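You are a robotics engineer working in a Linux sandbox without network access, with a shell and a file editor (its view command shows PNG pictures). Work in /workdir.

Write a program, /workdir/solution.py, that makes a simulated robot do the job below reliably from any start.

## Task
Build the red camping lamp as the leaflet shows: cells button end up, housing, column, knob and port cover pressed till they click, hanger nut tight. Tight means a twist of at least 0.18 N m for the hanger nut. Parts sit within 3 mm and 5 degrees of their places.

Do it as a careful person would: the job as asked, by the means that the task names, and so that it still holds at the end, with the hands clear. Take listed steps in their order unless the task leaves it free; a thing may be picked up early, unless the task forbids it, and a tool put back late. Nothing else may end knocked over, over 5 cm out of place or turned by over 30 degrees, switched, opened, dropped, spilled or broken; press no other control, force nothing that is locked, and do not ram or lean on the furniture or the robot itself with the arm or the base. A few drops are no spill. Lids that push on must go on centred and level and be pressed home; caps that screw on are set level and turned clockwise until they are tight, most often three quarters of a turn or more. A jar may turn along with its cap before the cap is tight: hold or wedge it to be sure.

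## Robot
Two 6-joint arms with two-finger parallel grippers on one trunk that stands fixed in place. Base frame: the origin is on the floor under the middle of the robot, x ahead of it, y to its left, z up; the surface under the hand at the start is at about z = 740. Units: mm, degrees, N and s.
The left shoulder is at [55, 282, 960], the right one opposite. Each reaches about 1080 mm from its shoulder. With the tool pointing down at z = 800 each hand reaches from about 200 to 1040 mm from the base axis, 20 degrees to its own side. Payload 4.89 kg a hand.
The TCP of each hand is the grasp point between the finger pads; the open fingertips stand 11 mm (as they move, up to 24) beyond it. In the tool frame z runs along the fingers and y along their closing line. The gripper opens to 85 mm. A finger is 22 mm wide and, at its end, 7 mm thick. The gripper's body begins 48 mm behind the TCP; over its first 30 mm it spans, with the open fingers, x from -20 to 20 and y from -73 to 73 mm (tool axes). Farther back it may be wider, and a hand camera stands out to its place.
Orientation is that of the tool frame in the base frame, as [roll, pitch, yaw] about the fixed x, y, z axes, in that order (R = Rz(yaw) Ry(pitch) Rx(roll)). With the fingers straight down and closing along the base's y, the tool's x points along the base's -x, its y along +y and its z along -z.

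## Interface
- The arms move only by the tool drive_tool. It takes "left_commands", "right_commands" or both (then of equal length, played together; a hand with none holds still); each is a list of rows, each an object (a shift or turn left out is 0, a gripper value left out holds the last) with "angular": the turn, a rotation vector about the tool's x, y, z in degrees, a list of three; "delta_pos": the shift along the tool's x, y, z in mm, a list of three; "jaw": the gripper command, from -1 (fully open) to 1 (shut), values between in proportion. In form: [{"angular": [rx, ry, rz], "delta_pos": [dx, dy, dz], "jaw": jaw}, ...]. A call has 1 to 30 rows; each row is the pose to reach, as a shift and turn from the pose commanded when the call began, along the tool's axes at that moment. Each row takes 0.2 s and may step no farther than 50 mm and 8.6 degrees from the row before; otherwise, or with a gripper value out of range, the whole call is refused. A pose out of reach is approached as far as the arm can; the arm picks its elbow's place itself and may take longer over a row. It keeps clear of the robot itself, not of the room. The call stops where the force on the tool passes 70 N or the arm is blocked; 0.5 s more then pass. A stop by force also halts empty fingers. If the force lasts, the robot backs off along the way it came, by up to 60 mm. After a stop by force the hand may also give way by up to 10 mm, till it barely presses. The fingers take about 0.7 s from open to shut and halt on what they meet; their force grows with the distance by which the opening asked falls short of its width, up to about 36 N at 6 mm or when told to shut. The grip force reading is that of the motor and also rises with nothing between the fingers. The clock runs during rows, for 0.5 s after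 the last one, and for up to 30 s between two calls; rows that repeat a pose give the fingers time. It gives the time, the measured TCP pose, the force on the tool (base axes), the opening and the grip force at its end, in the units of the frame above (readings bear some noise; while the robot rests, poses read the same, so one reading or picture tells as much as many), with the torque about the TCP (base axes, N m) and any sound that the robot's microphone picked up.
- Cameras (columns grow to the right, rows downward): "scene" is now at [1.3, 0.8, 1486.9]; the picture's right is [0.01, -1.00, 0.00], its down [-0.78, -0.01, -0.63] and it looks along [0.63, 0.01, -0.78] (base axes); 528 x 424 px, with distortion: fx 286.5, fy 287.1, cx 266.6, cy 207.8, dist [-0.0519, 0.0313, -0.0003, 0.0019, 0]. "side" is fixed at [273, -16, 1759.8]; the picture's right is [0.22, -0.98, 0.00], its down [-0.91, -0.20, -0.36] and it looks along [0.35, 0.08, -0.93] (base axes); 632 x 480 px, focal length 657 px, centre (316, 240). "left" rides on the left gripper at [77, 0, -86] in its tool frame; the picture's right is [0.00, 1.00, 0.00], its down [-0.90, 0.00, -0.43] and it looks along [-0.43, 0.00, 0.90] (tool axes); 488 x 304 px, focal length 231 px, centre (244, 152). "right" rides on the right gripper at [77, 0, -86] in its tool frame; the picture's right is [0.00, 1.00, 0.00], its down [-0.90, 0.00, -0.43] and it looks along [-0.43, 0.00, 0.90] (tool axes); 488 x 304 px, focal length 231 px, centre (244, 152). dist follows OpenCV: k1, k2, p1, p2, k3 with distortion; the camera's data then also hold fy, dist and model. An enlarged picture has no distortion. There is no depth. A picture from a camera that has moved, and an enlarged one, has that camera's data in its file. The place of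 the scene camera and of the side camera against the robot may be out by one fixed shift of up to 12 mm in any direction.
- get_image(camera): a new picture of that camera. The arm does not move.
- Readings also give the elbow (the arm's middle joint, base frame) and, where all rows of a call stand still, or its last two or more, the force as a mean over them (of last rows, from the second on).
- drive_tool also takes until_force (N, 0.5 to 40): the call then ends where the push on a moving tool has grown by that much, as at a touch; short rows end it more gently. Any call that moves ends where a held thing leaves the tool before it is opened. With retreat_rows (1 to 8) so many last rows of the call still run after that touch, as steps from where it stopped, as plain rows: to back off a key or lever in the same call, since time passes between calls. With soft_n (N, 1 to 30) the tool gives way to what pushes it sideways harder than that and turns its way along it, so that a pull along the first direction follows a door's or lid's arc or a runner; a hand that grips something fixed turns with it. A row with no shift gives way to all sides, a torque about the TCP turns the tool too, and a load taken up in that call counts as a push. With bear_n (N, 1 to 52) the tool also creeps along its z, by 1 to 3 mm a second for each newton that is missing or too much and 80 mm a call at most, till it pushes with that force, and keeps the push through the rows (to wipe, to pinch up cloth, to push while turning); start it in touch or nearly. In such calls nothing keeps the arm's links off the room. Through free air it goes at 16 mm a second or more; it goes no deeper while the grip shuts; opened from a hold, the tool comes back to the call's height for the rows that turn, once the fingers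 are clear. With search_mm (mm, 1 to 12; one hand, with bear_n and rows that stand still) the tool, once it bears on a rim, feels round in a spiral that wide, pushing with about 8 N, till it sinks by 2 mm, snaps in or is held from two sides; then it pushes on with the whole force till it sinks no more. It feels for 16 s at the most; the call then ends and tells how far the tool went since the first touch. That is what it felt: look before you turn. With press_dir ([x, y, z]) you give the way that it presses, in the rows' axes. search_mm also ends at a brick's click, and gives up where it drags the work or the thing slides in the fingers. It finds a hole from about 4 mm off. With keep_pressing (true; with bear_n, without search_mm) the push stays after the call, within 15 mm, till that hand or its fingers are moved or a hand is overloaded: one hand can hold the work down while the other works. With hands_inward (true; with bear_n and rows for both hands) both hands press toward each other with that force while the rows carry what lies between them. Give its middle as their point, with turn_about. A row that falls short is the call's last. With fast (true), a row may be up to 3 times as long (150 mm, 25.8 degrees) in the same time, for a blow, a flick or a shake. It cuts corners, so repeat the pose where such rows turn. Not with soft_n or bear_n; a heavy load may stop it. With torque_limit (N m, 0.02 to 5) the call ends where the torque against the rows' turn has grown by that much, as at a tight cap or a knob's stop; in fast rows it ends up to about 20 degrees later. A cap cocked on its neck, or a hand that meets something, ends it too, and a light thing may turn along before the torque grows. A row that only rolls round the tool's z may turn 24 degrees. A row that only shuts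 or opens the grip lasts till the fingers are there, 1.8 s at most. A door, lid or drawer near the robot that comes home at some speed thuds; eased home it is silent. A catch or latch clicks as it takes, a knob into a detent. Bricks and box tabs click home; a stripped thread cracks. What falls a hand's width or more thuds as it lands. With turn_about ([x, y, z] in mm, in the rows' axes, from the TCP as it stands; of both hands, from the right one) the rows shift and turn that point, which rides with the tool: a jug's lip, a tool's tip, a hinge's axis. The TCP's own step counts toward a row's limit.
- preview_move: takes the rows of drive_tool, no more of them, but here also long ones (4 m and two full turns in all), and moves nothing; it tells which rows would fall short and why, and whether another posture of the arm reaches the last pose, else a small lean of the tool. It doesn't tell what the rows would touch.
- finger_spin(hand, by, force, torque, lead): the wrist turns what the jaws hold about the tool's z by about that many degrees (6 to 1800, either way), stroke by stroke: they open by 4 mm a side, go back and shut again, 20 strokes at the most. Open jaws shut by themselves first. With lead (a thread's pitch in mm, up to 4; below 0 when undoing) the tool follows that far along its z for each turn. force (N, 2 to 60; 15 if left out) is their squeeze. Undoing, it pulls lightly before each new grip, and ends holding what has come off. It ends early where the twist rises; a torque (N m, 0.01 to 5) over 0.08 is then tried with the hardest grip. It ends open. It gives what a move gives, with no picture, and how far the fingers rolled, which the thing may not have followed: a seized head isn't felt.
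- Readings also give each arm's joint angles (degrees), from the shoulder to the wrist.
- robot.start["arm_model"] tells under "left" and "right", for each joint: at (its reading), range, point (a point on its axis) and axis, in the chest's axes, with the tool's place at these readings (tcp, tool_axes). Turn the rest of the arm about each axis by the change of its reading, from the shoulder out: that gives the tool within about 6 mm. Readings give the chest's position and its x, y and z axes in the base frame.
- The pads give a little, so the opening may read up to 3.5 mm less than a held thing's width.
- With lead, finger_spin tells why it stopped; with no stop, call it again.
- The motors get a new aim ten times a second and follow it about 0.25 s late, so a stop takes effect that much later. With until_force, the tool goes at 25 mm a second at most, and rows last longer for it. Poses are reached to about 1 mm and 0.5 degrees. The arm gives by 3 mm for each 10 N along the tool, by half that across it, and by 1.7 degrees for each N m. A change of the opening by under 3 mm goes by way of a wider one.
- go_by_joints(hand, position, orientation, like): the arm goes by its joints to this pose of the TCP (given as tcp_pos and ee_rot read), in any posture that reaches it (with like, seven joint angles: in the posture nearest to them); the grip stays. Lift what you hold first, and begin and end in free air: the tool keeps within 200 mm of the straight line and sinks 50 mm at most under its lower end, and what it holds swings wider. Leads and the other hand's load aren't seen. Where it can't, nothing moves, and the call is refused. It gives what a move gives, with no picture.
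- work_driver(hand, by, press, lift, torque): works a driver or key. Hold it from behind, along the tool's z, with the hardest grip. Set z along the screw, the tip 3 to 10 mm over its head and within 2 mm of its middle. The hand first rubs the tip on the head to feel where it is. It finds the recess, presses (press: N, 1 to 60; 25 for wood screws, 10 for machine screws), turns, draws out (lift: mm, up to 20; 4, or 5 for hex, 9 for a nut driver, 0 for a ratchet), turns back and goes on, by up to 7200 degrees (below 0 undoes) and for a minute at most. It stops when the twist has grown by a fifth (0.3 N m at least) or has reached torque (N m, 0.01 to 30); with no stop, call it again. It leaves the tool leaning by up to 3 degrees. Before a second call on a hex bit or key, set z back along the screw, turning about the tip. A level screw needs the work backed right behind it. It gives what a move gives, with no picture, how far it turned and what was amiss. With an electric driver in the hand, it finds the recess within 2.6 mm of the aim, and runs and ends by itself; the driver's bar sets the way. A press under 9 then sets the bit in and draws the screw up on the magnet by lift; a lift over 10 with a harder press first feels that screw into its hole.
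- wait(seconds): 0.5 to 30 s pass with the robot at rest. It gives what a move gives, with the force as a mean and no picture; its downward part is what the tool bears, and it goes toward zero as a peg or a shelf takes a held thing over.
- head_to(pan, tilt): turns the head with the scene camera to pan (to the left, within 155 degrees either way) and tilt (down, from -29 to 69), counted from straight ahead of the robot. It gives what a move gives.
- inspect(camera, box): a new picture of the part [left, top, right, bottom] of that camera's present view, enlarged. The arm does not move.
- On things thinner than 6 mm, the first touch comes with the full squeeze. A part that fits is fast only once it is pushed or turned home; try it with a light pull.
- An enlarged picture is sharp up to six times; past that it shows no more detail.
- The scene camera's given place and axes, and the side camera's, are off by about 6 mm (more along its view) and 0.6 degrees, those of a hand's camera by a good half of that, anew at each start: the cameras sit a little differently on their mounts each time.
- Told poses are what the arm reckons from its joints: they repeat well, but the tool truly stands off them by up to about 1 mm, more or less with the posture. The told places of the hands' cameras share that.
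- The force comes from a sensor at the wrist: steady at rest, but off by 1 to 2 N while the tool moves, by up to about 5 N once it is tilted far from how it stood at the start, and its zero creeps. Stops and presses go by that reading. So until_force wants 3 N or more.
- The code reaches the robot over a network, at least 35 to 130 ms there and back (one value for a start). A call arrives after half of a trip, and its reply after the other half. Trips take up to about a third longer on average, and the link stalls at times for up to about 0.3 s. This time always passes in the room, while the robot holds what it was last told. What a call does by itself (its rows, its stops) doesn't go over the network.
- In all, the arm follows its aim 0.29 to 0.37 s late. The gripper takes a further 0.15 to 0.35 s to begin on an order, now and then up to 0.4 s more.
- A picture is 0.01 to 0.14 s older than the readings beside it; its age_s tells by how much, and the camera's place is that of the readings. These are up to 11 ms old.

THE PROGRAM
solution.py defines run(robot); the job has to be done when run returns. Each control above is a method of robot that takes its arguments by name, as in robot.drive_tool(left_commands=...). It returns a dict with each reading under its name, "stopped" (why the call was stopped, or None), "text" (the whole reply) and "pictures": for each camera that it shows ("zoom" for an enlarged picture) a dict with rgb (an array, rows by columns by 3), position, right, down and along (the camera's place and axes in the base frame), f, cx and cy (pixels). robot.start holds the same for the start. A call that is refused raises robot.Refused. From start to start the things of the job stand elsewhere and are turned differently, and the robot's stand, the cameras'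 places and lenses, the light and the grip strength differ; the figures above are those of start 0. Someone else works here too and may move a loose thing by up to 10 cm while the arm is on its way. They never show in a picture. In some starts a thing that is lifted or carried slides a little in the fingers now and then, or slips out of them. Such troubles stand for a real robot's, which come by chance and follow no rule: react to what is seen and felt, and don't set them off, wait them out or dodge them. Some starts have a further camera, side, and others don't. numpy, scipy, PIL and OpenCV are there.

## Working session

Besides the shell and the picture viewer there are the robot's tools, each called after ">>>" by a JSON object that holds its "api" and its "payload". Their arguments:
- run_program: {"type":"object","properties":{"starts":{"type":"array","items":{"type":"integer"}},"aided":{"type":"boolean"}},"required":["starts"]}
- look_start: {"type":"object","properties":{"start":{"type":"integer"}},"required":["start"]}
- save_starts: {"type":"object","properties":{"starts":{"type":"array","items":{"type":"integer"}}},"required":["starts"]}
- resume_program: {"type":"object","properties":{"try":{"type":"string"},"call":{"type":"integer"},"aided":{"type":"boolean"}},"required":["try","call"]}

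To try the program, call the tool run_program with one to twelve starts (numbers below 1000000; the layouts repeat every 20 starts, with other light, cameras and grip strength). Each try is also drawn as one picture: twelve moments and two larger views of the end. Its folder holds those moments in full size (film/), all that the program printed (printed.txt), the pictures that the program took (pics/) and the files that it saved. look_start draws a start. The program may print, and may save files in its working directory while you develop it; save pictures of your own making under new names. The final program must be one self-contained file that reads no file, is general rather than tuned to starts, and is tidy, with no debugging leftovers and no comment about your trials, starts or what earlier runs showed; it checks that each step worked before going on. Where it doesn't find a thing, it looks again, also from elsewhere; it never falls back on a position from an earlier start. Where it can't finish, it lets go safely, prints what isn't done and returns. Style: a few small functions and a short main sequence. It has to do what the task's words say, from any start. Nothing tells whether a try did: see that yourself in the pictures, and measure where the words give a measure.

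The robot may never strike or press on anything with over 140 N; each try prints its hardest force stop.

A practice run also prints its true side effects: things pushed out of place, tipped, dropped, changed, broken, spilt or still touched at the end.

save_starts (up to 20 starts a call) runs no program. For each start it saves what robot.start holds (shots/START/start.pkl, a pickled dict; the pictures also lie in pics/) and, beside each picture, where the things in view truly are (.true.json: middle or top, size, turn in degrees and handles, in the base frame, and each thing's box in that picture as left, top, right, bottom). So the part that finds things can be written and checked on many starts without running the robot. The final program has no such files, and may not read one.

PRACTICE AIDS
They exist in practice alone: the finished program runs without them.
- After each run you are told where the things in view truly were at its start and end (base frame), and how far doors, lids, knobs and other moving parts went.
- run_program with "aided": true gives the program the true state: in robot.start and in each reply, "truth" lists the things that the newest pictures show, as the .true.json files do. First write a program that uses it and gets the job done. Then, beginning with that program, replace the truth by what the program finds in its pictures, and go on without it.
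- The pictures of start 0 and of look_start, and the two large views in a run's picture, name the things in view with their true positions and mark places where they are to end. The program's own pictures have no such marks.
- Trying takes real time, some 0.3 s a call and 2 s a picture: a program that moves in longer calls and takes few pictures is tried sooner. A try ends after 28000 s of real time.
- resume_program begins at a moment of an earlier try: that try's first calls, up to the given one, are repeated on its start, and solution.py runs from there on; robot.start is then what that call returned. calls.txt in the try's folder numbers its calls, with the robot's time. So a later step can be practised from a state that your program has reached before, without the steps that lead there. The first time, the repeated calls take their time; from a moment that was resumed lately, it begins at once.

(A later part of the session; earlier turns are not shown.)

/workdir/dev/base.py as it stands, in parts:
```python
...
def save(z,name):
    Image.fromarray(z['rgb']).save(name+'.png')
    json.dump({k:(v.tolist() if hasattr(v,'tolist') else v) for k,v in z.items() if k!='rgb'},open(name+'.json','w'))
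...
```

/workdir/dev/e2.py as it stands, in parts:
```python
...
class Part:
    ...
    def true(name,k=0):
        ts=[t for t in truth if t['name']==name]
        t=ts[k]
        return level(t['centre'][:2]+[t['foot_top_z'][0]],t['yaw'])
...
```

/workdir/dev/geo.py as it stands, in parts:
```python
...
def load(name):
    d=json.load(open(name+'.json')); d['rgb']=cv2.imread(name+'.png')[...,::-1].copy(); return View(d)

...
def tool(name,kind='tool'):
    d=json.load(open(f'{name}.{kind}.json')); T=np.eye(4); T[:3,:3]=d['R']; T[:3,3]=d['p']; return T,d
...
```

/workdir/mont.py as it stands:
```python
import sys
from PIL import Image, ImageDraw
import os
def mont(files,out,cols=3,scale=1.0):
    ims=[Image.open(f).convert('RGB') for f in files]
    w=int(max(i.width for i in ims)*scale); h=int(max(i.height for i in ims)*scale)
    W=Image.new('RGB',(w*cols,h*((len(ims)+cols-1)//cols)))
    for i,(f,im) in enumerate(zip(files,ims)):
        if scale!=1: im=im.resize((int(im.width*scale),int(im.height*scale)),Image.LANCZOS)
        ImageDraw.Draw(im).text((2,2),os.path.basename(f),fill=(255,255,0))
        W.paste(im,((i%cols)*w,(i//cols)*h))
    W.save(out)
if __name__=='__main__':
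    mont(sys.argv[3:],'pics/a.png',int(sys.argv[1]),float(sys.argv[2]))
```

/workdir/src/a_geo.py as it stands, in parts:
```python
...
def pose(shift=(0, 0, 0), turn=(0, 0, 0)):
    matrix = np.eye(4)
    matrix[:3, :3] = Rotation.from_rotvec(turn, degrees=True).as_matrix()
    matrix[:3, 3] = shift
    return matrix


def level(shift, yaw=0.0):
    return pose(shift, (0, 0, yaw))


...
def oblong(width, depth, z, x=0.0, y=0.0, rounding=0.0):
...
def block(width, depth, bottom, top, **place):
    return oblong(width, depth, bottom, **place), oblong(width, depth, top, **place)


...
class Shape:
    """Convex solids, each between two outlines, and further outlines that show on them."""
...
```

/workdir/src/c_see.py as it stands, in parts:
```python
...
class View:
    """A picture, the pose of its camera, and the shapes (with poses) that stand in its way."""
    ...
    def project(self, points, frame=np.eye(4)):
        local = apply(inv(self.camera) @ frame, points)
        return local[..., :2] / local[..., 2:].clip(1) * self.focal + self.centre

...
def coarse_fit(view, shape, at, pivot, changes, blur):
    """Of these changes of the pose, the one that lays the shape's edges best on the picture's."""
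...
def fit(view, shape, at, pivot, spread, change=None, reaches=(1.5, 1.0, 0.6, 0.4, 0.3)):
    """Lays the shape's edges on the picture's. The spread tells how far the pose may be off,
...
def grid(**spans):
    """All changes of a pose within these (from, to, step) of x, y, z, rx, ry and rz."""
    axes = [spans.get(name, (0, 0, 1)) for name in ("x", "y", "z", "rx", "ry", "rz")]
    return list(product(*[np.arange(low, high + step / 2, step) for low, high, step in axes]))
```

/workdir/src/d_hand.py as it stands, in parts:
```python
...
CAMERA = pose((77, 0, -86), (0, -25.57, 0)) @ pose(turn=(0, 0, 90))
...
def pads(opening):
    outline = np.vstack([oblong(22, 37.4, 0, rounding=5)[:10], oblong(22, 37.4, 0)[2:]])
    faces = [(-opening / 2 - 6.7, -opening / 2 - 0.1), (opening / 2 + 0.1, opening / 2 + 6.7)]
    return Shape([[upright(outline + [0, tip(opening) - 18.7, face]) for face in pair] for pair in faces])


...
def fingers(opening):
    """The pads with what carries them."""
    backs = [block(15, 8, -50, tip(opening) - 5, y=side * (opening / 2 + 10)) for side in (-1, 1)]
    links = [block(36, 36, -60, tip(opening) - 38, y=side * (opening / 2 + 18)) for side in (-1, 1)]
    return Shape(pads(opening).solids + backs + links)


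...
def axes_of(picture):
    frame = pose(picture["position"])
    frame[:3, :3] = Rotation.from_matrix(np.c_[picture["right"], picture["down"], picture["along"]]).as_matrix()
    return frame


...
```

>>> {"api": "run_program", "payload": {"starts": [30,31,32,33,34,35,36,37,38,39], "aided": true}}

```text
start 30: the program ran to its end; ended at 28 s after 22 calls; force stops 0; side effects: none; picture: runs/016_start30/film.png
truly, at the start (base frame, mm): lamp base middle [624.0, -7.0, 758.0], turned -86.0 degrees; green cell middle [674.0, 389.0, 773.0], turned -179.0 degrees; green cell middle [734.0, 127.0, 773.0], turned -121.0 degrees; circuit board middle [724.0, 5.0, 744.0], turned 1.0 degrees; cooling ring middle [566.0, -381.0, 746.0], turned 120.0 degrees; reflector cone middle [720.0, -102.0, 749.0], turned -95.0 degrees; white diffuser middle [688.0, -446.0, 777.0], turned -86.0 degrees; red hood middle [705.0, -196.0, 746.0], turned 133.0 degrees; red housing middle [529.0, 284.0, 772.0], turned -101.0 degrees; yellow knob middle [530.0, 84.0, 748.0], turned 67.0 degrees; port cover middle [534.0, 166.0, 748.0], turned 81.0 degrees; light column middle [517.0, -139.0, 799.0], turned -75.0 degrees; hanger nut middle [804.0, -329.0, 759.0], turned -25.0 degrees; cell stand middle [605.0, 245.0, 751.0], turned -90.0 degrees; column stand middle [517.0, -139.0, 748.0], turned -75.0 degrees; leaflet middle [885.0, 71.0, 873.0], turned -87.0 degrees
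truly, at the end (base frame, mm): lamp base middle [624.0, -7.0, 758.0], turned -86.0 degrees; green cell middle [674.0, 389.0, 773.0], turned -179.0 degrees; green cell middle [734.0, 127.0, 773.0], turned -121.0 degrees; circuit board middle [724.0, 5.0, 744.0], turned 1.0 degrees; cooling ring middle [566.0, -381.0, 746.0], turned 120.0 degrees; reflector cone middle [720.0, -102.0, 749.0], turned -95.0 degrees; white diffuser middle [688.0, -446.0, 777.0], turned -86.0 degrees; red hood middle [705.0, -196.0, 746.0], turned 133.0 degrees; red housing middle [529.0, 284.0, 772.0], turned -101.0 degrees; yellow knob middle [530.0, 84.0, 748.0], turned 67.0 degrees; port cover middle [534.0, 166.0, 748.0], turned 81.0 degrees; light column middle [517.0, -139.0, 799.0], turned -75.0 degrees; hanger nut middle [804.0, -329.0, 759.0], turned -25.0 degrees; cell stand middle [605.0, 245.0, 751.0], turned -90.0 degrees; column stand middle [517.0, -139.0, 748.0], turned -75.0 degrees

start 31: the program ran to its end; ended at 28 s after 22 calls; force stops 0; side effects: none; picture: runs/016_start31/film.png
truly, at the start (base frame, mm): lamp base middle [683.0, 12.0, 758.0], turned 8.0 degrees; green cell middle [646.0, 400.0, 773.0], turned -112.0 degrees; green cell middle [721.0, 128.0, 773.0], turned 83.0 degrees; circuit board middle [749.0, 229.0, 744.0], turned 2.0 degrees; cooling ring middle [555.0, -78.0, 746.0], turned -98.0 degrees; reflector cone middle [662.0, -262.0, 749.0], turned 96.0 degrees; white diffuser middle [750.0, -204.0, 777.0], turned -65.0 degrees; red hood middle [556.0, -364.0, 746.0], turned 173.0 degrees; red housing middle [717.0, 466.0, 772.0], turned 178.0 degrees; yellow knob middle [745.0, -123.0, 748.0], turned 154.0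 degrees; port cover middle [791.0, 344.0, 748.0], turned 143.0 degrees; light column middle [655.0, -143.0, 799.0], turned -109.0 degrees; hanger nut middle [707.0, -364.0, 759.0], turned 149.0 degrees; cell stand middle [655.0, 245.0, 751.0], turned -90.0 degrees; column stand middle [655.0, -143.0, 748.0], turned -109.0 degrees
truly, at the end (base frame, mm): lamp base middle [683.0, 12.0, 758.0], turned 8.0 degrees; green cell middle [646.0, 400.0, 773.0], turned -112.0 degrees; green cell middle [721.0, 128.0, 773.0], turned 83.0 degrees; circuit board middle [749.0, 229.0, 744.0], turned 2.0 degrees; cooling ring middle [555.0, -78.0, 746.0], turned -98.0 degrees; reflector cone middle [662.0, -262.0, 749.0], turned 96.0 degrees; white diffuser middle [750.0, -204.0, 777.0], turned -65.0 degrees; red hood middle [556.0, -364.0, 746.0], turned 173.0 degrees; red housing middle [717.0, 466.0, 772.0], turned 178.0 degrees; yellow knob middle [745.0, -123.0, 748.0], turned 154.0 degrees; port cover middle [791.0, 344.0, 748.0], turned 143.0 degrees; light column middle [655.0, -143.0, 799.0], turned -109.0 degrees; hanger nut middle [707.0, -364.0, 759.0], turned 149.0 degrees; cell stand middle [655.0, 245.0, 751.0], turned -90.0 degrees

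start 32: the program ran to its end; ended at 27 s after 22 calls; force stops 0; side effects: none; picture: runs/016_start32/film.png
truly, at the start (base frame, mm): lamp base middle [546.0, -99.0, 758.0], turned -46.0 degrees; green cell middle [692.0, 79.0, 773.0], turned 101.0 degrees; green cell middle [531.0, 34.0, 773.0], turned -120.0 degrees; circuit board middle [696.0, 141.0, 744.0], turned -135.0 degrees; cooling ring middle [454.0, -235.0, 746.0], turned -144.0 degrees; reflector cone middle [689.0, -158.0, 749.0], turned -164.0 degrees; white diffuser middle [580.0, -441.0, 777.0], turned -13.0 degrees; red hood middle [678.0, -354.0, 746.0], turned -46.0 degrees; red housing middle [752.0, 252.0, 772.0], turned -158.0 degrees; yellow knob middle [654.0, -92.0, 748.0], turned 175.0 degrees; port cover middle [660.0, 28.0, 748.0], turned 175.0 degrees; light column middle [594.0, -256.0, 799.0], turned -120.0 degrees; hanger nut middle [710.0, -494.0, 759.0], turned -112.0 degrees; column stand middle [594.0, -256.0, 748.0], turned -120.0 degrees; cell stand middle [605.0, 145.0, 751.0], turned -90.0 degrees; leaflet middle [847.0, -70.0, 873.0], turned -91.0 degrees
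truly, at the end (base frame, mm): lamp base middle [546.0, -99.0, 758.0], turned -46.0 degrees; green cell middle [692.0, 79.0, 773.0], turned 101.0 degrees; green cell middle [531.0, 34.0, 773.0], turned -120.0 degrees; circuit board middle [696.0, 141.0, 744.0], turned -135.0 degrees; cooling ring middle [454.0, -235.0, 746.0], turned -144.0 degrees; reflector cone middle [689.0, -158.0, 749.0], turned -164.0 degrees; white diffuser middle [580.0, -441.0, 777.0], turned -13.0 degrees; red hood middle [678.0, -354.0, 746.0], turned -46.0 degrees; red housing middle [752.0, 252.0, 772.0], turned -158.0 degrees; yellow knob middle [654.0, -92.0, 748.0], turned 175.0 degrees; port cover middle [660.0, 28.0, 748.0], turned 175.0 degrees; light column middle [594.0, -256.0, 799.0], turned -120.0 degrees; hanger nut middle [710.0, -494.0, 759.0], turned -112.0 degrees; column stand middle [594.0, -256.0, 748.0], turned -120.0 degrees

start 33: the program ran to its end; ended at 27 s after 22 calls; force stops 0; side effects: none; picture: runs/016_start33/film.png
truly, at the start (base frame, mm): lamp base middle [509.0, 17.0, 758.0], turned -177.0 degrees; green cell middle [618.0, 393.0, 773.0], turned 15.0 degrees; green cell middle [612.0, 35.0, 773.0], turned -130.0 degrees; circuit board middle [606.0, 306.0, 744.0], turned 80.0 degrees; cooling ring middle [702.0, -226.0, 746.0], turned -1.0 degrees; reflector cone middle [536.0, -184.0, 749.0], turned 53.0 degrees; white diffuser middle [691.0, -157.0, 777.0], turned 169.0 degrees; red hood middle [497.0, -102.0, 746.0], turned 176.0 degrees; red housing middle [666.0, 507.0, 772.0], turned 114.0 degrees; yellow knob middle [676.0, 185.0, 748.0], turned 138.0 degrees; port cover middle [620.0, 162.0, 746.0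], turned 85.0 degrees; light column middle [610.0, -100.0, 799.0], turned -76.0 degrees; hanger nut middle [411.0, -333.0, 759.0], turned -98.0 degrees; cell stand middle [565.0, 193.0, 751.0], turned -104.0 degrees; column stand middle [610.0, -100.0, 748.0], turned -76.0 degrees
truly, at the end (base frame, mm): lamp base middle [509.0, 17.0, 758.0], turned -177.0 degrees; green cell middle [618.0, 393.0, 773.0], turned 15.0 degrees; green cell middle [612.0, 35.0, 773.0], turned -130.0 degrees; circuit board middle [606.0, 306.0, 744.0], turned 80.0 degrees; cooling ring middle [702.0, -226.0, 746.0], turned -1.0 degrees; reflector cone middle [536.0, -184.0, 749.0], turned 53.0 degrees; white diffuser middle [691.0, -157.0, 777.0], turned 169.0 degrees; red hood middle [497.0, -102.0, 746.0], turned 176.0 degrees; red housing middle [666.0, 507.0, 772.0], turned 114.0 degrees; yellow knob middle [676.0, 185.0, 748.0], turned 138.0 degrees; port cover middle [620.0, 162.0, 746.0], turned 85.0 degrees; light column middle [610.0, -100.0, 799.0], turned -76.0 degrees; hanger nut middle [411.0, -333.0, 759.0], turned -98.0 degrees; cell stand middle [565.0, 193.0, 751.0], turned -104.0 degrees

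start 34: the program ran to its end; ended at 29 s after 22 calls; force stops 0; side effects: none; picture: runs/016_start34/film.png
truly, at the start (base frame, mm): lamp base middle [716.0, 41.0, 758.0], turned -124.0 degrees; green cell middle [641.0, 291.0, 773.0], turned 36.0 degrees; green cell middle [734.0, 250.0, 773.0], turned 101.0 degrees; circuit board middle [856.0, 137.0, 744.0], turned 178.0 degrees; cooling ring middle [865.0, -82.0, 746.0], turned 100.0 degrees; reflector cone middle [545.0, -189.0, 749.0], turned -78.0 degrees; white diffuser middle [837.0, -349.0, 777.0], turned 79.0 degrees; red hood middle [723.0, -202.0, 746.0], turned 53.0 degrees; red housing middle [758.0, 415.0, 772.0], turned 70.0 degrees; yellow knob middle [611.0, 7.0, 748.0], turned -36.0 degrees; port cover middle [659.0, -118.0, 748.0], turned 7.0 degrees; light column middle [726.0, -86.0, 799.0], turned -76.0 degrees; hanger nut middle [607.0, -105.0, 759.0], turned -155.0 degrees; cell stand middle [630.0, 239.0, 751.0], turned -60.0 degrees; column stand middle [726.0, -86.0, 748.0], turned -76.0 degrees
truly, at the end (base frame, mm): lamp base middle [716.0, 41.0, 758.0], turned -124.0 degrees; green cell middle [641.0, 291.0, 773.0], turned 36.0 degrees; green cell middle [734.0, 250.0, 773.0], turned 101.0 degrees; circuit board middle [856.0, 137.0, 744.0], turned 178.0 degrees; cooling ring middle [865.0, -82.0, 746.0], turned 100.0 degrees; reflector cone middle [545.0, -189.0, 749.0], turned -78.0 degrees; white diffuser middle [837.0, -349.0, 777.0], turned 79.0 degrees; red hood middle [723.0, -202.0, 746.0], turned 53.0 degrees; red housing middle [758.0, 415.0, 772.0], turned 70.0 degrees; yellow knob middle [611.0, 7.0, 748.0], turned -36.0 degrees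; port cover middle [659.0, -118.0, 748.0], turned 7.0 degrees; light column middle [726.0, -86.0, 799.0], turned -76.0 degrees; hanger nut middle [607.0, -105.0, 759.0], turned -155.0 degrees; cell stand middle [630.0, 239.0, 751.0], turned -60.0 degrees

start 35: the program ran to its end; ended at 27 s after 22 calls; force stops 0; side effects: none; picture: runs/016_start35/film.png
truly, at the start (base frame, mm): lamp base middle [631.0, 52.0, 758.0], turned 66.0 degrees; green cell middle [864.0, 327.0, 773.0], turned -89.0 degrees; green cell middle [662.0, 196.0, 773.0], turned -168.0 degrees; circuit board middle [478.0, 2.0, 744.0], turned 114.0 degrees; cooling ring middle [763.0, -28.0, 746.0], turned 113.0 degrees; reflector cone middle [504.0, -233.0, 749.0], turned -58.0 degrees; white diffuser middle [584.0, -338.0, 777.0], turned 140.0 degrees; red hood middle [729.0, -417.0, 746.0], turned -167.0 degrees; red housing middle [578.0, 431.0, 772.0], turned 176.0 degrees; yellow knob middle [686.0, 309.0, 748.0], turned 56.0 degrees; port cover middle [756.0, -82.0, 748.0], turned -108.0 degrees; light column middle [646.0, -162.0, 799.0], turned -87.0 degrees; hanger nut middle [593.0, -95.0, 759.0], turned -136.0 degrees; cell stand middle [605.0, 245.0, 751.0], turned -90.0 degrees; column stand middle [646.0, -162.0, 748.0], turned -87.0 degrees; leaflet middle [920.0, 2.0, 873.0], turned -89.0 degrees
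truly, at the end (base frame, mm): lamp base middle [631.0, 52.0, 758.0], turned 66.0 degrees; green cell middle [864.0, 327.0, 773.0], turned -89.0 degrees; green cell middle [662.0, 196.0, 773.0], turned -168.0 degrees; circuit board middle [478.0, 2.0, 744.0], turned 114.0 degrees; cooling ring middle [763.0, -28.0, 746.0], turned 113.0 degrees; reflector cone middle [504.0, -233.0, 749.0], turned -58.0 degrees; white diffuser middle [584.0, -338.0, 777.0], turned 140.0 degrees; red hood middle [729.0, -417.0, 746.0], turned -167.0 degrees; red housing middle [578.0, 431.0, 772.0], turned 176.0 degrees; yellow knob middle [686.0, 309.0, 748.0], turned 56.0 degrees; port cover middle [756.0, -82.0, 748.0], turned -108.0 degrees; light column middle [646.0, -162.0, 799.0], turned -87.0 degrees; hanger nut middle [593.0, -95.0, 759.0], turned -136.0 degrees; cell stand middle [605.0, 245.0, 751.0], turned -90.0 degrees

start 36: the program ran to its end; ended at 28 s after 22 calls; force stops 0; side effects: none; picture: runs/016_start36/film.png
truly, at the start (base frame, mm): lamp base middle [737.0, 26.0, 758.0], turned -96.0 degrees; green cell middle [867.0, 260.0, 773.0], turned 115.0 degrees; green cell middle [855.0, 83.0, 773.0], turned 142.0 degrees; circuit board middle [858.0, 174.0, 744.0], turned 165.0 degrees; cooling ring middle [926.0, -42.0, 746.0], turned 75.0 degrees; reflector cone middle [881.0, -174.0, 749.0], turned -66.0 degrees; white diffuser middle [686.0, -441.0, 777.0], turned -23.0 degrees; red hood middle [888.0, -375.0, 746.0], turned 152.0 degrees; red housing middle [889.0, 469.0, 772.0], turned 134.0 degrees; yellow knob middle [635.0, -41.0, 748.0], turned 66.0 degrees; port cover middle [893.0, 30.0, 748.0], turned 102.0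 degrees; light column middle [854.0, -41.0, 799.0], turned -67.0 degrees; hanger nut middle [756.0, -313.0, 759.0], turned -43.0 degrees; cell stand middle [805.0, 245.0, 751.0], turned -90.0 degrees; column stand middle [854.0, -41.0, 748.0], turned -67.0 degrees
truly, at the end (base frame, mm): lamp base middle [737.0, 26.0, 758.0], turned -96.0 degrees; green cell middle [867.0, 260.0, 773.0], turned 115.0 degrees; green cell middle [855.0, 83.0, 773.0], turned 142.0 degrees; circuit board middle [858.0, 174.0, 744.0], turned 165.0 degrees; cooling ring middle [926.0, -42.0, 746.0], turned 75.0 degrees; reflector cone middle [881.0, -174.0, 749.0], turned -66.0 degrees; white diffuser middle [686.0, -441.0, 777.0], turned -23.0 degrees; red hood middle [888.0, -375.0, 746.0], turned 152.0 degrees; red housing middle [889.0, 469.0, 772.0], turned 134.0 degrees; yellow knob middle [635.0, -41.0, 748.0], turned 66.0 degrees; port cover middle [893.0, 30.0, 748.0], turned 102.0 degrees; light column middle [854.0, -41.0, 799.0], turned -67.0 degrees; hanger nut middle [756.0, -313.0, 759.0], turned -43.0 degrees

start 37: the program ran to its end; ended at 27 s after 22 calls; force stops 0; side effects: none; picture: runs/016_start37/film.png
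truly, at the start (base frame, mm): lamp base middle [525.0, -21.0, 758.0], turned -53.0 degrees; green cell middle [543.0, 370.0, 773.0], turned -170.0 degrees; green cell middle [573.0, 111.0, 773.0], turned 41.0 degrees; circuit board middle [508.0, 108.0, 744.0], turned -12.0 degrees; cooling ring middle [749.0, -431.0, 746.0], turned 37.0 degrees; reflector cone middle [518.0, -292.0, 749.0], turned 137.0 degrees; white diffuser middle [572.0, -386.0, 777.0], turned 174.0 degrees; red hood middle [702.0, -26.0, 746.0], turned 45.0 degrees; red housing middle [744.0, 270.0, 772.0], turned 134.0 degrees; yellow knob middle [681.0, 99.0, 748.0], turned -172.0 degrees; port cover middle [710.0, 59.0, 748.0], turned 167.0 degrees; light column middle [581.0, -147.0, 799.0], turned -98.0 degrees; hanger nut middle [644.0, -255.0, 759.0], turned 154.0 degrees; column stand middle [581.0, -147.0, 748.0], turned -98.0 degrees; cell stand middle [655.0, 245.0, 751.0], turned -90.0 degrees
truly, at the end (base frame, mm): lamp base middle [525.0, -21.0, 758.0], turned -53.0 degrees; green cell middle [543.0, 370.0, 773.0], turned -170.0 degrees; green cell middle [573.0, 111.0, 773.0], turned 41.0 degrees; circuit board middle [508.0, 108.0, 744.0], turned -12.0 degrees; cooling ring middle [749.0, -431.0, 746.0], turned 37.0 degrees; reflector cone middle [518.0, -292.0, 749.0], turned 137.0 degrees; white diffuser middle [572.0, -386.0, 777.0], turned 174.0 degrees; red hood middle [702.0, -26.0, 746.0], turned 45.0 degrees; red housing middle [744.0, 270.0, 772.0], turned 134.0 degrees; yellow knob middle [681.0, 99.0, 748.0], turned -172.0 degrees; port cover middle [710.0, 59.0, 748.0], turned 167.0 degrees; light column middle [581.0, -147.0, 799.0], turned -98.0 degrees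; hanger nut middle [644.0, -255.0, 759.0], turned 154.0 degrees; cell stand middle [655.0, 245.0, 751.0], turned -90.0 degrees

start 38: the program ran to its end; ended at 28 s after 22 calls; force stops 0; side effects: none; picture: runs/016_start38/film.png
truly, at the start (base frame, mm): lamp base middle [805.0, -127.0, 758.0], turned -178.0 degrees; green cell middle [551.0, 315.0, 773.0], turned -9.0 degrees; green cell middle [853.0, 100.0, 773.0], turned -13.0 degrees; circuit board middle [782.0, 232.0, 744.0], turned -18.0 degrees; cooling ring middle [766.0, -282.0, 746.0], turned -88.0 degrees; reflector cone middle [617.0, -194.0, 749.0], turned 107.0 degrees; white diffuser middle [700.0, 3.0, 777.0], turned -60.0 degrees; red hood middle [794.0, 41.0, 746.0], turned -7.0 degrees; red housing middle [538.0, 386.0, 772.0], turned -56.0 degrees; yellow knob middle [775.0, 407.0, 748.0], turned 129.0 degrees; port cover middle [830.0, 212.0, 748.0], turned -174.0 degrees; light column middle [591.0, -27.0, 799.0], turned -129.0 degrees; hanger nut middle [528.0, -144.0, 759.0], turned -51.0 degrees; cell stand middle [705.0, 245.0, 751.0], turned -90.0 degrees; column stand middle [591.0, -27.0, 748.0], turned -129.0 degrees
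truly, at the end (base frame, mm): lamp base middle [805.0, -127.0, 758.0], turned -178.0 degrees; green cell middle [551.0, 315.0, 773.0], turned -9.0 degrees; green cell middle [853.0, 100.0, 773.0], turned -13.0 degrees; circuit board middle [782.0, 232.0, 744.0], turned -18.0 degrees; cooling ring middle [766.0, -282.0, 746.0], turned -88.0 degrees; reflector cone middle [617.0, -194.0, 749.0], turned 107.0 degrees; white diffuser middle [700.0, 3.0, 777.0], turned -60.0 degrees; red hood middle [794.0, 41.0, 746.0], turned -7.0 degrees; red housing middle [538.0, 386.0, 772.0], turned -56.0 degrees; yellow knob middle [775.0, 407.0, 748.0], turned 129.0 degrees; port cover middle [830.0, 212.0, 748.0], turned -174.0 degrees; light column middle [591.0, -27.0, 799.0], turned -129.0 degrees; hanger nut middle [528.0, -144.0, 759.0], turned -51.0 degrees

start 39: the program ran to its end; ended at 29 s after 22 calls; force stops 0; side effects: none; picture: runs/016_start39/film.png
truly, at the start (base frame, mm): lamp base middle [536.0, 69.0, 758.0], turned 5.0 degrees; green cell middle [788.0, 502.0, 773.0], turned 58.0 degrees; green cell middle [725.0, 104.0, 773.0], turned 45.0 degrees; circuit board middle [520.0, 199.0, 744.0], turned -159.0 degrees; cooling ring middle [619.0, -214.0, 746.0], turned 146.0 degrees; reflector cone middle [722.0, -221.0, 749.0], turned -102.0 degrees; white diffuser middle [716.0, -407.0, 777.0], turned 97.0 degrees; red hood middle [665.0, 17.0, 746.0], turned -86.0 degrees; red housing middle [742.0, 304.0, 772.0], turned -98.0 degrees; yellow knob middle [807.0, 62.0, 748.0], turned 40.0 degrees; port cover middle [739.0, -86.0, 748.0], turned -131.0 degrees; light column middle [618.0, -142.0, 799.0], turned -110.0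 degrees; hanger nut middle [602.0, -59.0, 759.0], turned -118.0 degrees; cell stand middle [655.0, 245.0, 751.0], turned -90.0 degrees; column stand middle [618.0, -142.0, 748.0], turned -110.0 degrees; leaflet middle [958.0, 21.0, 873.0], turned -91.0 degrees
truly, at the end (base frame, mm): lamp base middle [536.0, 69.0, 758.0], turned 5.0 degrees; green cell middle [788.0, 502.0, 773.0], turned 58.0 degrees; green cell middle [725.0, 104.0, 773.0], turned 45.0 degrees; circuit board middle [520.0, 199.0, 744.0], turned -159.0 degrees; cooling ring middle [619.0, -214.0, 746.0], turned 146.0 degrees; reflector cone middle [722.0, -221.0, 749.0], turned -102.0 degrees; white diffuser middle [716.0, -407.0, 777.0], turned 97.0 degrees; red hood middle [665.0, 17.0, 746.0], turned -86.0 degrees; red housing middle [742.0, 304.0, 772.0], turned -98.0 degrees; yellow knob middle [807.0, 62.0, 748.0], turned 40.0 degrees; port cover middle [739.0, -86.0, 748.0], turned -131.0 degrees; light column middle [618.0, -142.0, 799.0], turned -110.0 degrees; hanger nut middle [602.0, -59.0, 759.0], turned -118.0 degrees; cell stand middle [655.0, 245.0, 751.0], turned -90.0 degrees
```

```bash
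cd /workdir
python3 - <<'E'
import pickle,numpy as np
from PIL import Image
for s in range(30,40):
    d=pickle.load(open(f'runs/016_start{s}/data.pkl','rb'))
    print(s,len(d['views']),[(t['centre'],t['yaw'],t['size']) for t in d['truth'] if t['name']=='leaflet'],len(d['truth']))
E
python3 mont.py 5 .72 $(for k in 1 2 3 4 5 6 7 8 9 11 13 14 16 17 18; do echo shots/$k/pics/000_scene.png; done)
```

```text
30 8 [([885.0, 71.0, 873.0], -87.0, [420.0, 193.0, 265.0])] 16
31 8 [([943.0, -60.0, 873.0], -84.0, [420.0, 193.0, 265.0])] 16
32 8 [([847.0, -70.0, 873.0], -91.0, [420.0, 193.0, 265.0])] 16
33 8 [([880.0, 8.0, 873.0], -91.0, [420.0, 193.0, 265.0])] 16
34 8 [([1010.0, 30.0, 873.0], -87.0, [420.0, 193.0, 265.0])] 16
35 8 [([920.0, 2.0, 873.0], -89.0, [420.0, 193.0, 265.0])] 16
36 8 [([1078.0, -63.0, 873.0], -88.0, [420.0, 193.0, 265.0])] 16
37 8 [([940.0, 61.0, 873.0], -93.0, [420.0, 193.0, 265.0])] 16
38 8 [([984.0, 73.0, 873.0], -90.0, [420.0, 193.0, 265.0])] 16
39 8 [([958.0, 21.0, 873.0], -91.0, [420.0, 193.0, 265.0])] 16
```

View /workdir/pics/a.png

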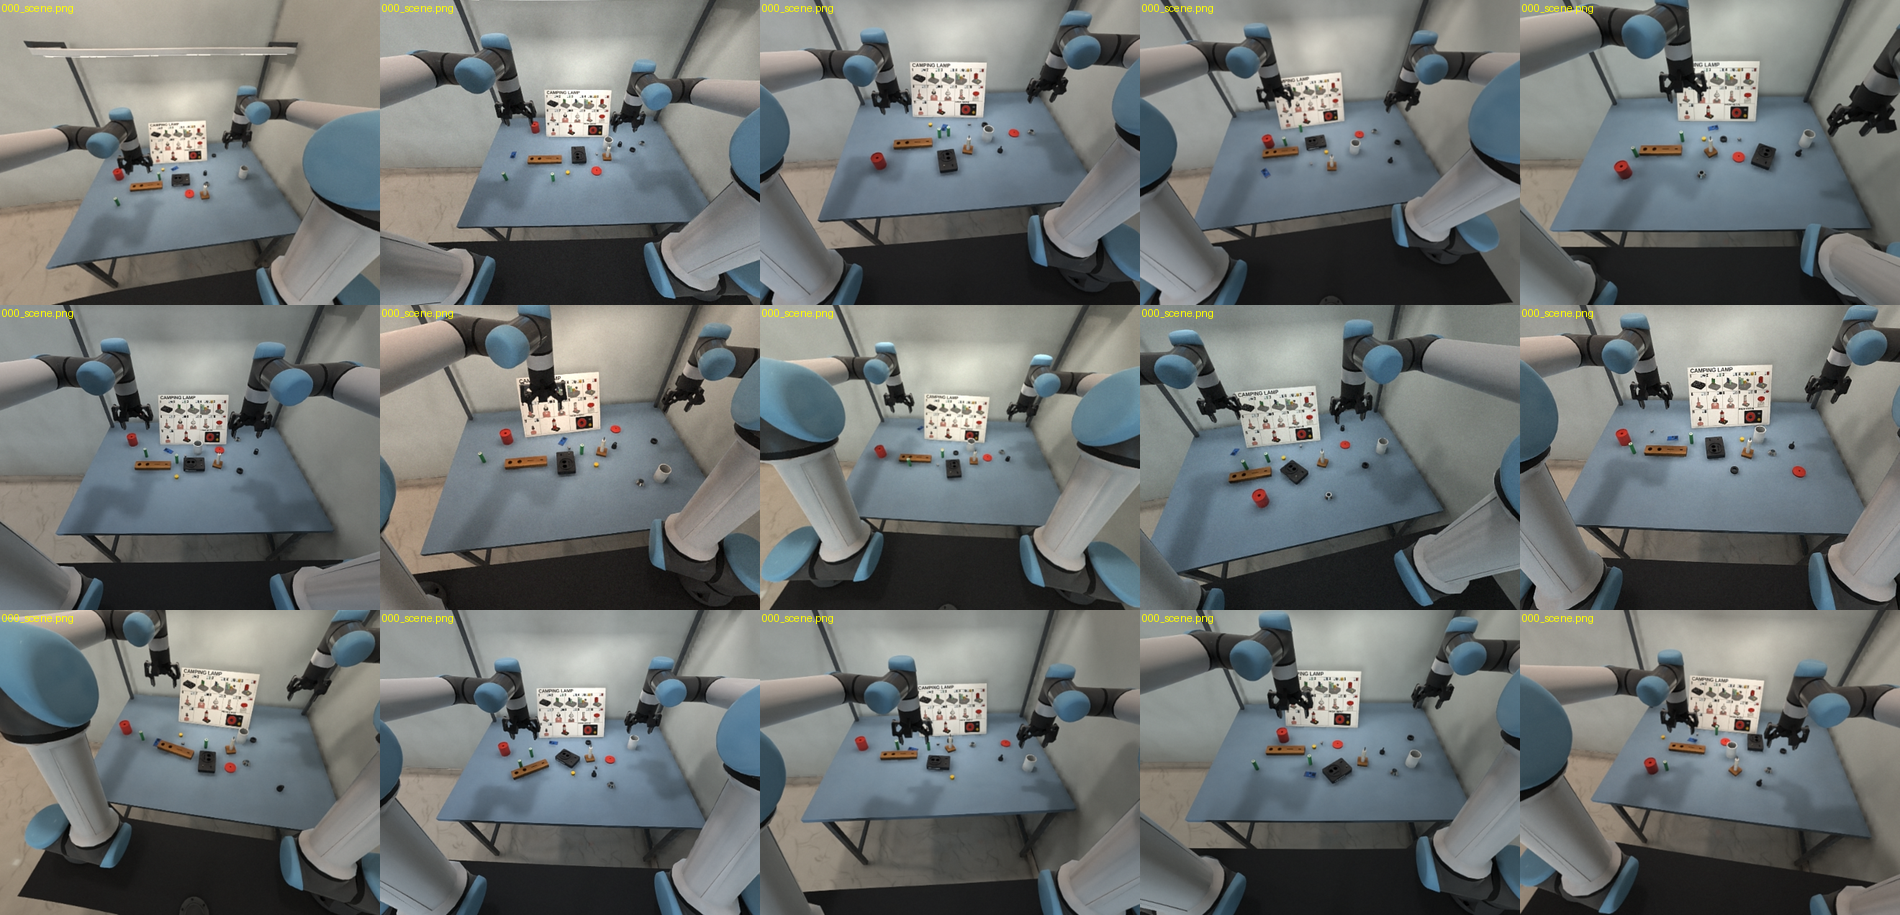

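```bash
cd /workdir && cat > dev/data.py <<'E'
"""Offline pictures with their truth."""
import sys,pickle,json,glob,os
sys.path[:0]=['/workdir']
import numpy as np,cv2
def build(S):
    sets={}
    for s in range(30,40):
        d=pickle.load(open(f'/workdir/runs/016_start{s}/data.pkl','rb')); sets[s]=d
    for s in range(20,30):
        r=f'/workdir/runs/006_start{s}/'
        def load(n):
            c=json.load(open(r+n+'.json')); t=json.load(open(r+n+'.tool.json'))
            c['rgb']=cv2.imread(r+n+'.png')[...,::-1].copy()
            T=S.pose(t['p']); T[:3,:3]=S.axes_of(c)[:3,:3]@S.CAMERA[:3,:3].T
            return c,T,t['open']
        mount={}
        for h in('left','right'):
            c,T,o=load('fing_'+h); v=S.View(c,T@S.CAMERA); sh=S.pads(o); sp=(-7,7,1)
            ch=S.coarse_fit(v,sh,T,v.camera,S.grid(x=sp,y=sp,z=(-6,6,2)),.5)
            seen,share=S.fit(v,sh,T,v.camera,(4,4,4,.3,.3,.3),ch); mount[h]=S.inv(seen)@v.camera
        views=[]
        for f in sorted(glob.glob(r+'sv_*.png')+glob.glob(r+'cl_*.png')):
            n=os.path.basename(f)[:-4]; c,T,o=load(n)
            h=c.get('camera') or c.get('hand')
            if h not in mount: h='left' if ('left' in n or (n.startswith('cl') and T[1,3]>0)) else 'right'
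            views.append(dict(tag=n if n.startswith('cl') else 'sv',hand=h,rgb=c['rgb'],f=c['f'],cx=c['cx'],cy=c['cy'],camera=T@mount[h],tool=T,opening=o))
        th=json.load(open(r+'things.json')); th=th if isinstance(th,list) else list(th.values())
        if not any(t['name']=='leaflet' for t in th):
            for f in glob.glob(f'/workdir/shots/{s-20}/pics/*.true.json'):
                l=[t for t in json.load(open(f))['things'] if t['name']=='leaflet']
                if l: th+=l; break
        sets[s]=dict(views=views,truth=th)
    pickle.dump(sets,open('/workdir/dev/sets.pkl','wb'))
def sets(): return pickle.load(open('/workdir/dev/sets.pkl','rb'))
if __name__=='__main__':
    import solution as S; build(S)
E
grep -n "cl_" dev/p4.py | head -3; grep -n "L if\|R if" dev/p4.py; python3 dev/data.py && python3 - <<'E'
import sys; sys.path[:0]=['dev']
import data,numpy as np
from PIL import Image
S=data.sets()
for s in sorted(S): print(s,len(S[s]['views']),len(S[s]['truth']),[(t['centre'][:2],t['yaw']) for t in S[s]['truth'] if t['name']=='leaflet'],end=' | ')
ims=[v['rgb'] for v in S[34]['views']]+[S[s]['views'][k]['rgb'] for s,k in((30,2),(31,6),(32,6),(33,3),(35,7),(36,2),(38,6),(39,5))]
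Image.fromarray(np.vstack([np.hstack(ims[i:i+4]) for i in range(0,16,4)])).save('pics/a.png')
E
```

```text
23:            keep(h,f"cl_{t['name'].replace(' ','_')}_{k}",h.zoom(c,max(t['size'])+50))
20 25 16 [([896.0, 69.0], -94.0)] | 21 25 16 [([961.0, -28.0], -91.0)] | 22 25 16 [([901.0, -59.0], -92.0)] | 23 25 16 [([951.0, -60.0], -96.0)] | 24 25 16 [([908.0, 1.0], -87.0)] | 25 25 16 [([909.0, -28.0], -91.0)] | 26 25 16 [([934.0, -35.0], -90.0)] | 27 25 16 [([891.0, -47.0], -87.0)] | 28 25 17 [([878.0, 4.0], -92.0), ([897.0, 13.0], -98.0)] | 29 25 16 [([890.0, 65.0], -94.0)] | 30 8 16 [([885.0, 71.0], -87.0)] | 31 8 16 [([943.0, -60.0], -84.0)] | 32 8 16 [([847.0, -70.0], -91.0)] | 33 8 16 [([880.0, 8.0], -91.0)] | 34 8 16 [([1010.0, 30.0], -87.0)] | 35 8 16 [([920.0, 2.0], -89.0)] | 36 8 16 [([1078.0, -63.0], -88.0)] | 37 8 16 [([940.0, 61.0], -93.0)] | 38 8 16 [([984.0, 73.0], -90.0)] | 39 8 16 [([958.0, 21.0], -91.0)] | 
```

View /workdir/pics/a.png

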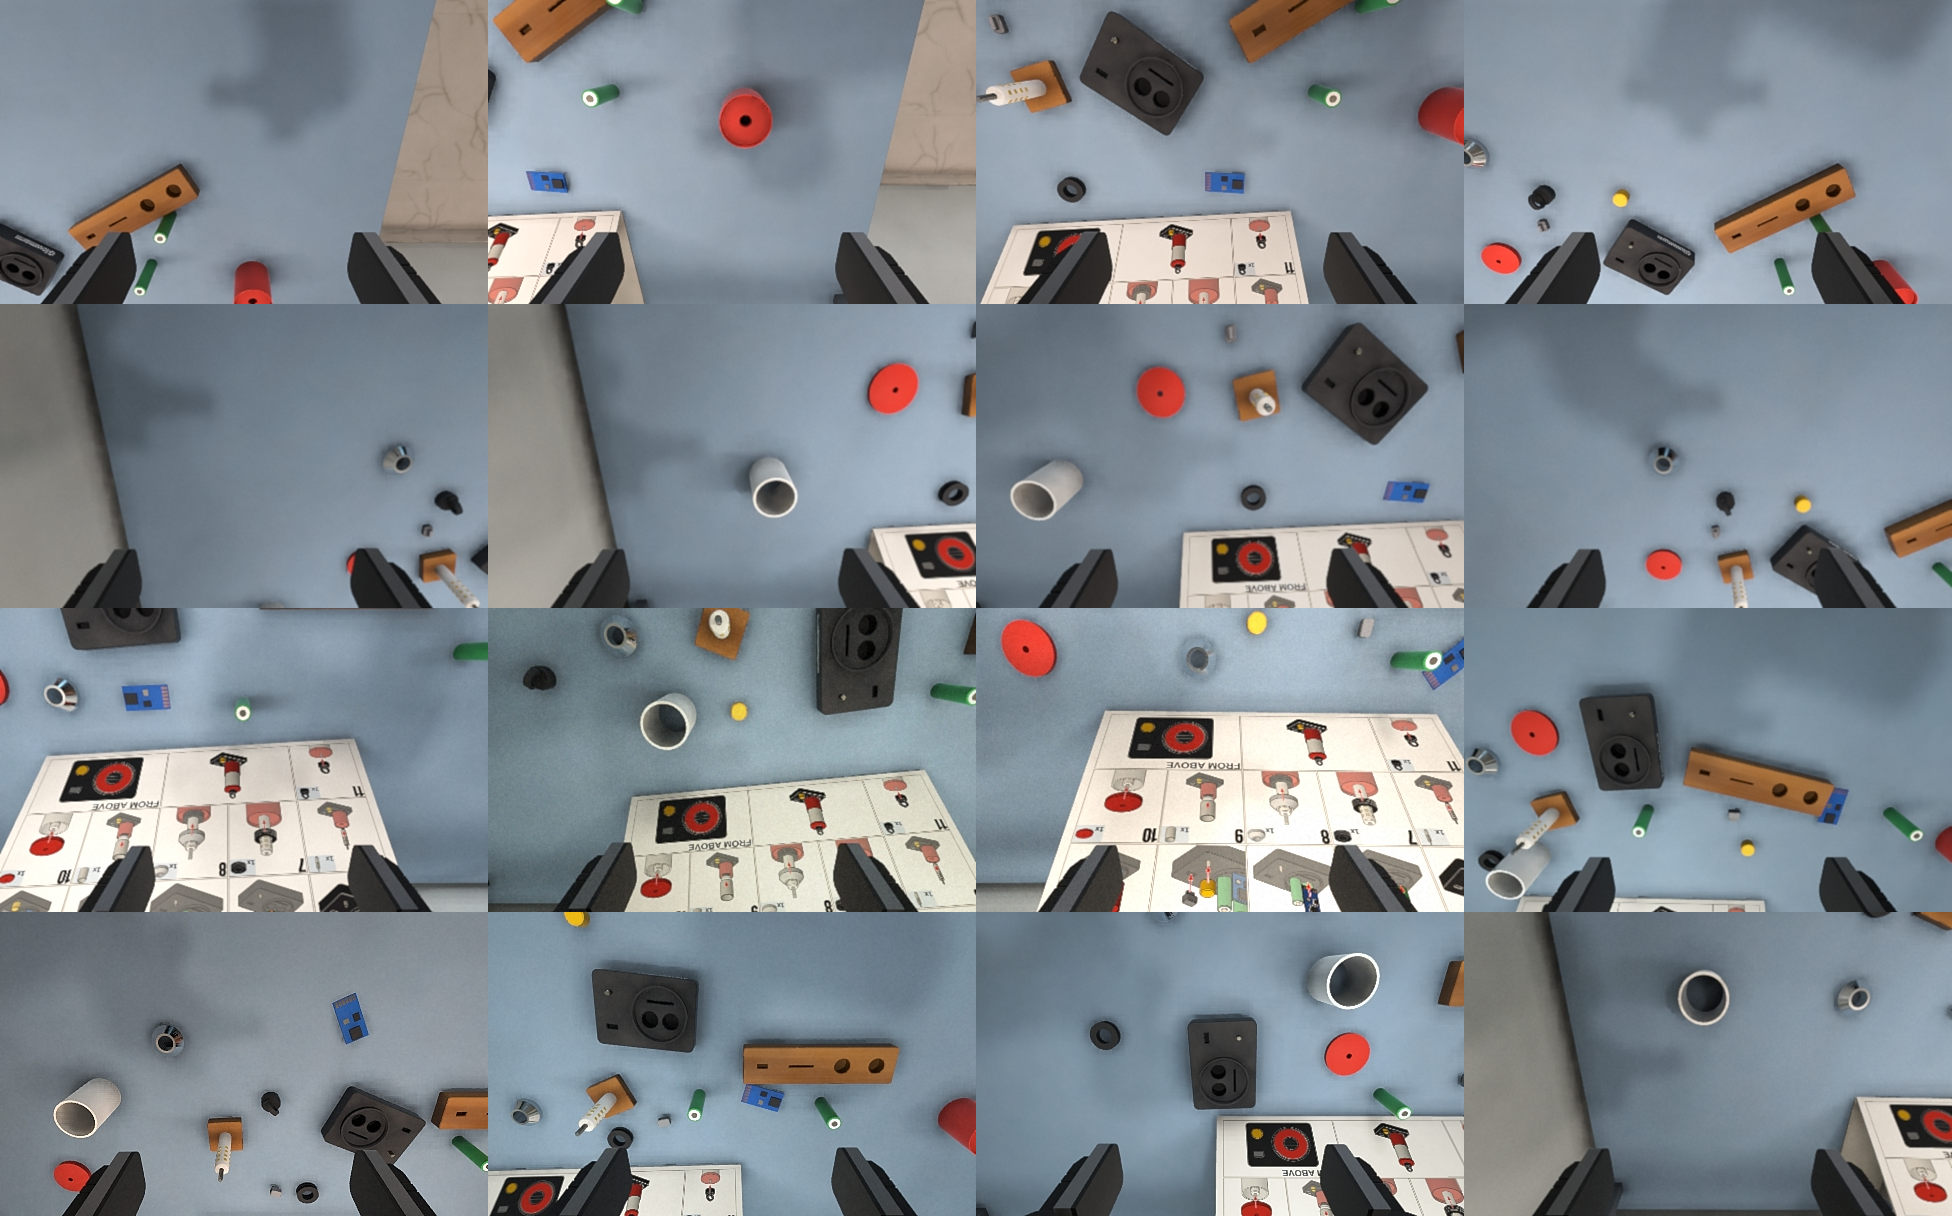

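```bash
cd /workdir && cat > dev/c1.py <<'E'
import sys; sys.path[:0]=['/workdir/dev','/workdir']
import data,numpy as np,cv2, solution as S
from PIL import Image
sets=data.sets()
SH={'lamp base':S.BASE,'green cell':S.CELL,'cooling ring':S.RING,'reflector cone':S.CONE,'white diffuser':S.DIFFUSER,'red hood':S.HOOD,'red housing':S.HOUSING,'yellow knob':S.KNOB,'port cover':S.COVER,'light column':S.COLUMN,'hanger nut':S.NUT,'circuit board':S.BOARD,
 'cell stand':S.Shape([S.block(200,50,0,22)]),'column stand':S.Shape([S.block(50,50,0,16)]),'leaflet':S.Shape([(S.oblong(420,193,0),S.oblong(420,4,265))])}
def tpose(t):
    if t['name']=='circuit board': return S.level(t['centre'][:2]+[743.8],t['yaw']+180)@S.pose(turn=(-84,0,0))@S.pose((0,0,-28))
    if t['tilt']>45: return S.level(t['centre'],t['yaw'])@S.pose(turn=(t['tilt'],0,0))@S.pose((0,0,-8.5))
    return S.level(t['centre'][:2]+[t['foot_top_z'][0]],t['yaw'])
def sil(v,shape,at):
    m=np.zeros(v.rgb.shape[:2],np.uint8)
    for so in shape.solids: cv2.fillConvexPoly(m,cv2.convexHull((v.project(np.vstack(so),at)*16).round().astype(np.int32)),1,shift=4)
    return m
def feats(rgb):
    L=np.log(cv2.GaussianBlur(rgb,(0,0),1)+4)
    F=np.dstack([L[...,2]-L[...,0],L[...,1]-(L[...,0]+L[...,2])/2,L[...,1]])
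    return F
if __name__=='__main__':
  st={}
  for s,d in sets.items():
    tabs=[]
    for p in d['views']:
        if p['tag']!='sv': continue
        v=S.View(p,p['camera']); F=feats(v.rgb)
        ms=[(t['name'],sil(v,SH[t['name']],tpose(t))) for t in d['truth']]+[('f',sil(v,S.fingers(85),p['tool']))]
        tot=sum(m for _,m in ms)
        free=cv2.dilate(tot,np.ones((7,7)))==0
        free[:,:110]=free[:,-110:]=False; free[220:]=False
        if free.sum()<3000: continue
        t0=np.median(F[free],0); tabs.append(t0); G=F-t0
        st.setdefault('table',[]).append(G[free][::20])
        for n,m in ms[:-1]:
            e=cv2.erode((m*(tot==1)).astype(np.uint8),np.ones((3,3)))>0
            if e.sum()>20: st.setdefault(n,[]).append(G[e][np.random.randint(e.sum(),size=100)])
    tabs=np.array(tabs); print(s,'table',tabs.min(0).round(2),tabs.max(0).round(2))
  for n,a in st.items():
    a=np.vstack(a); print(n.ljust(15),*[np.percentile(a[:,i],[.2,5,25,50,75,95,99.8]).round(2) for i in range(3)])
E
python3 dev/c1.py
```

```text
30 table [0.2  0.01 4.85] [0.24 0.02 5.05]
31 table [0.18 0.01 4.81] [0.21 0.05 5.1 ]
32 table [0.17 0.01 4.9 ] [0.22 0.02 5.2 ]
33 table [0.18 0.01 4.81] [0.25 0.03 5.07]
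34 table [0.15 0.   4.83] [0.21 0.01 5.06]
35 table [0.11 0.01 4.71] [0.21 0.03 4.98]
36 table [0.2  0.02 4.73] [0.25 0.03 5.03]
37 table [0.15 0.01 4.72] [0.19 0.02 5.11]
38 table [0.2  0.01 4.82] [0.25 0.03 5.03]
39 table [0.19 0.01 4.88] [0.29 0.03 5.11]
20 table [0.19 0.02 4.9 ] [0.21 0.04 5.23]
21 table [0.17 0.02 4.8 ] [0.19 0.03 5.06]
22 table [0.16 0.02 4.88] [0.2  0.02 5.14]
23 table [0.19 0.03 4.84] [0.27 0.04 5.14]
24 table [0.16 0.02 4.8 ] [0.18 0.03 5.14]
25 table [0.18 0.01 4.8 ] [0.2  0.02 5.09]
26 table [0.12 0.01 4.85] [0.19 0.02 5.19]
27 table [0.19 0.01 4.89] [0.26 0.01 5.19]
28 table [0.14 0.01 4.92] [0.2  0.02 5.15]
29 table [0.16 0.01 4.87] [0.26 0.03 5.08]
table           [-0.39 -0.02 -0.01 -0.    0.01  0.02  0.04] [-0.01 -0.01 -0.    0.    0.    0.01  0.02] [-0.53 -0.25 -0.1  -0.    0.07  0.14  0.22]
lamp base       [-0.34 -0.28 -0.26 -0.23 -0.12  0.02  0.08] [-0.08 -0.04 -0.03 -0.02 -0.02  0.    0.03] [-3.07 -1.57 -1.21 -0.98 -0.84 -0.63 -0.14]
green cell      [-0.39 -0.3  -0.09  0.08  0.13  0.18  0.22] [-0.01  0.01  0.19  0.43  0.57  0.65  0.73] [-1.08 -0.78 -0.48 -0.31 -0.06  0.43  0.55]
circuit board   [-0.28 -0.15  0.27  0.66  0.88  1.02  1.15] [-0.22 -0.15 -0.06 -0.03  0.01  0.05  0.08] [-1.29 -1.   -0.65 -0.43 -0.32 -0.2   0.01]
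red housing     [-2.34 -1.69 -1.59 -1.3  -1.08 -0.61 -0.2 ] [-0.88 -0.55 -0.52 -0.5  -0.46 -0.28 -0.1 ] [-3.06 -1.46 -1.2  -1.03 -0.85 -0.63 -0.26]
yellow knob     [-2.5  -2.05 -1.59 -1.37 -1.07 -0.52 -0.16] [0.01 0.07 0.26 0.41 0.49 0.66 0.87] [-0.89 -0.59 -0.28  0.2   0.33  0.43  0.52]
port cover      [-0.26 -0.24 -0.23 -0.19 -0.12 -0.02  0.02] [-0.04 -0.03 -0.03 -0.02 -0.02 -0.01  0.02] [-1.31 -0.79 -0.41 -0.04  0.08  0.18  0.31]
cell stand      [-1.97 -1.31 -1.21 -1.13 -0.9  -0.23 -0.01] [-0.07 -0.04  0.01  0.04  0.06  0.09  0.24] [-1.96 -1.24 -0.69 -0.42 -0.29 -0.16 -0.03]
leaflet         [-2.   -0.75 -0.3  -0.28 -0.26 -0.01  0.03] [-0.6  -0.16 -0.01 -0.01 -0.    0.01  0.53] [-1.65 -1.23 -0.09  0.3   0.41  0.5   0.58]
reflector cone  [-0.69 -0.28 -0.2  -0.09  0.01  0.05  0.19] [-0.23 -0.02 -0.01 -0.    0.    0.02  0.06] [-1.74 -0.9  -0.46 -0.24 -0.08  0.11  0.36]
red hood        [-2.13 -1.68 -1.61 -1.57 -1.44 -0.85 -0.18] [-0.75 -0.53 -0.51 -0.5  -0.48 -0.35 -0.09] [-2.09 -1.2  -0.88 -0.77 -0.68 -0.54 -0.17]
light column    [-0.68 -0.42 -0.31 -0.27 -0.23 -0.17 -0.07] [-0.02 -0.01 -0.01 -0.    0.01  0.04  0.12] [-0.71 -0.38  0.04  0.18  0.3   0.44  0.55]
column stand    [-1.31 -1.26 -1.21 -1.12 -0.82 -0.24 -0.02] [-0.06 -0.04 -0.01  0.04  0.06  0.08  0.1 ] [-1.41 -1.1  -0.66 -0.45 -0.33 -0.19  0.06]
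cooling ring    [-0.27 -0.24 -0.21 -0.15 -0.04  0.02  0.11] [-0.07 -0.04 -0.03 -0.02 -0.01  0.    0.03] [-2.3  -1.8  -1.19 -0.96 -0.83 -0.52 -0.  ]
white diffuser  [-0.34 -0.3  -0.24 -0.19 -0.14 -0.06  0.01] [-0.03 -0.01 -0.01 -0.01 -0.    0.01  0.02] [-1.98 -0.97 -0.4  -0.03  0.14  0.32  0.52]
hanger nut      [-0.29 -0.24 -0.19 -0.13 -0.05  0.02  0.09] [-0.07 -0.04 -0.03 -0.02 -0.01  0.    0.03] [-1.93 -1.65 -1.44 -1.28 -1.09 -0.65 -0.17]
```

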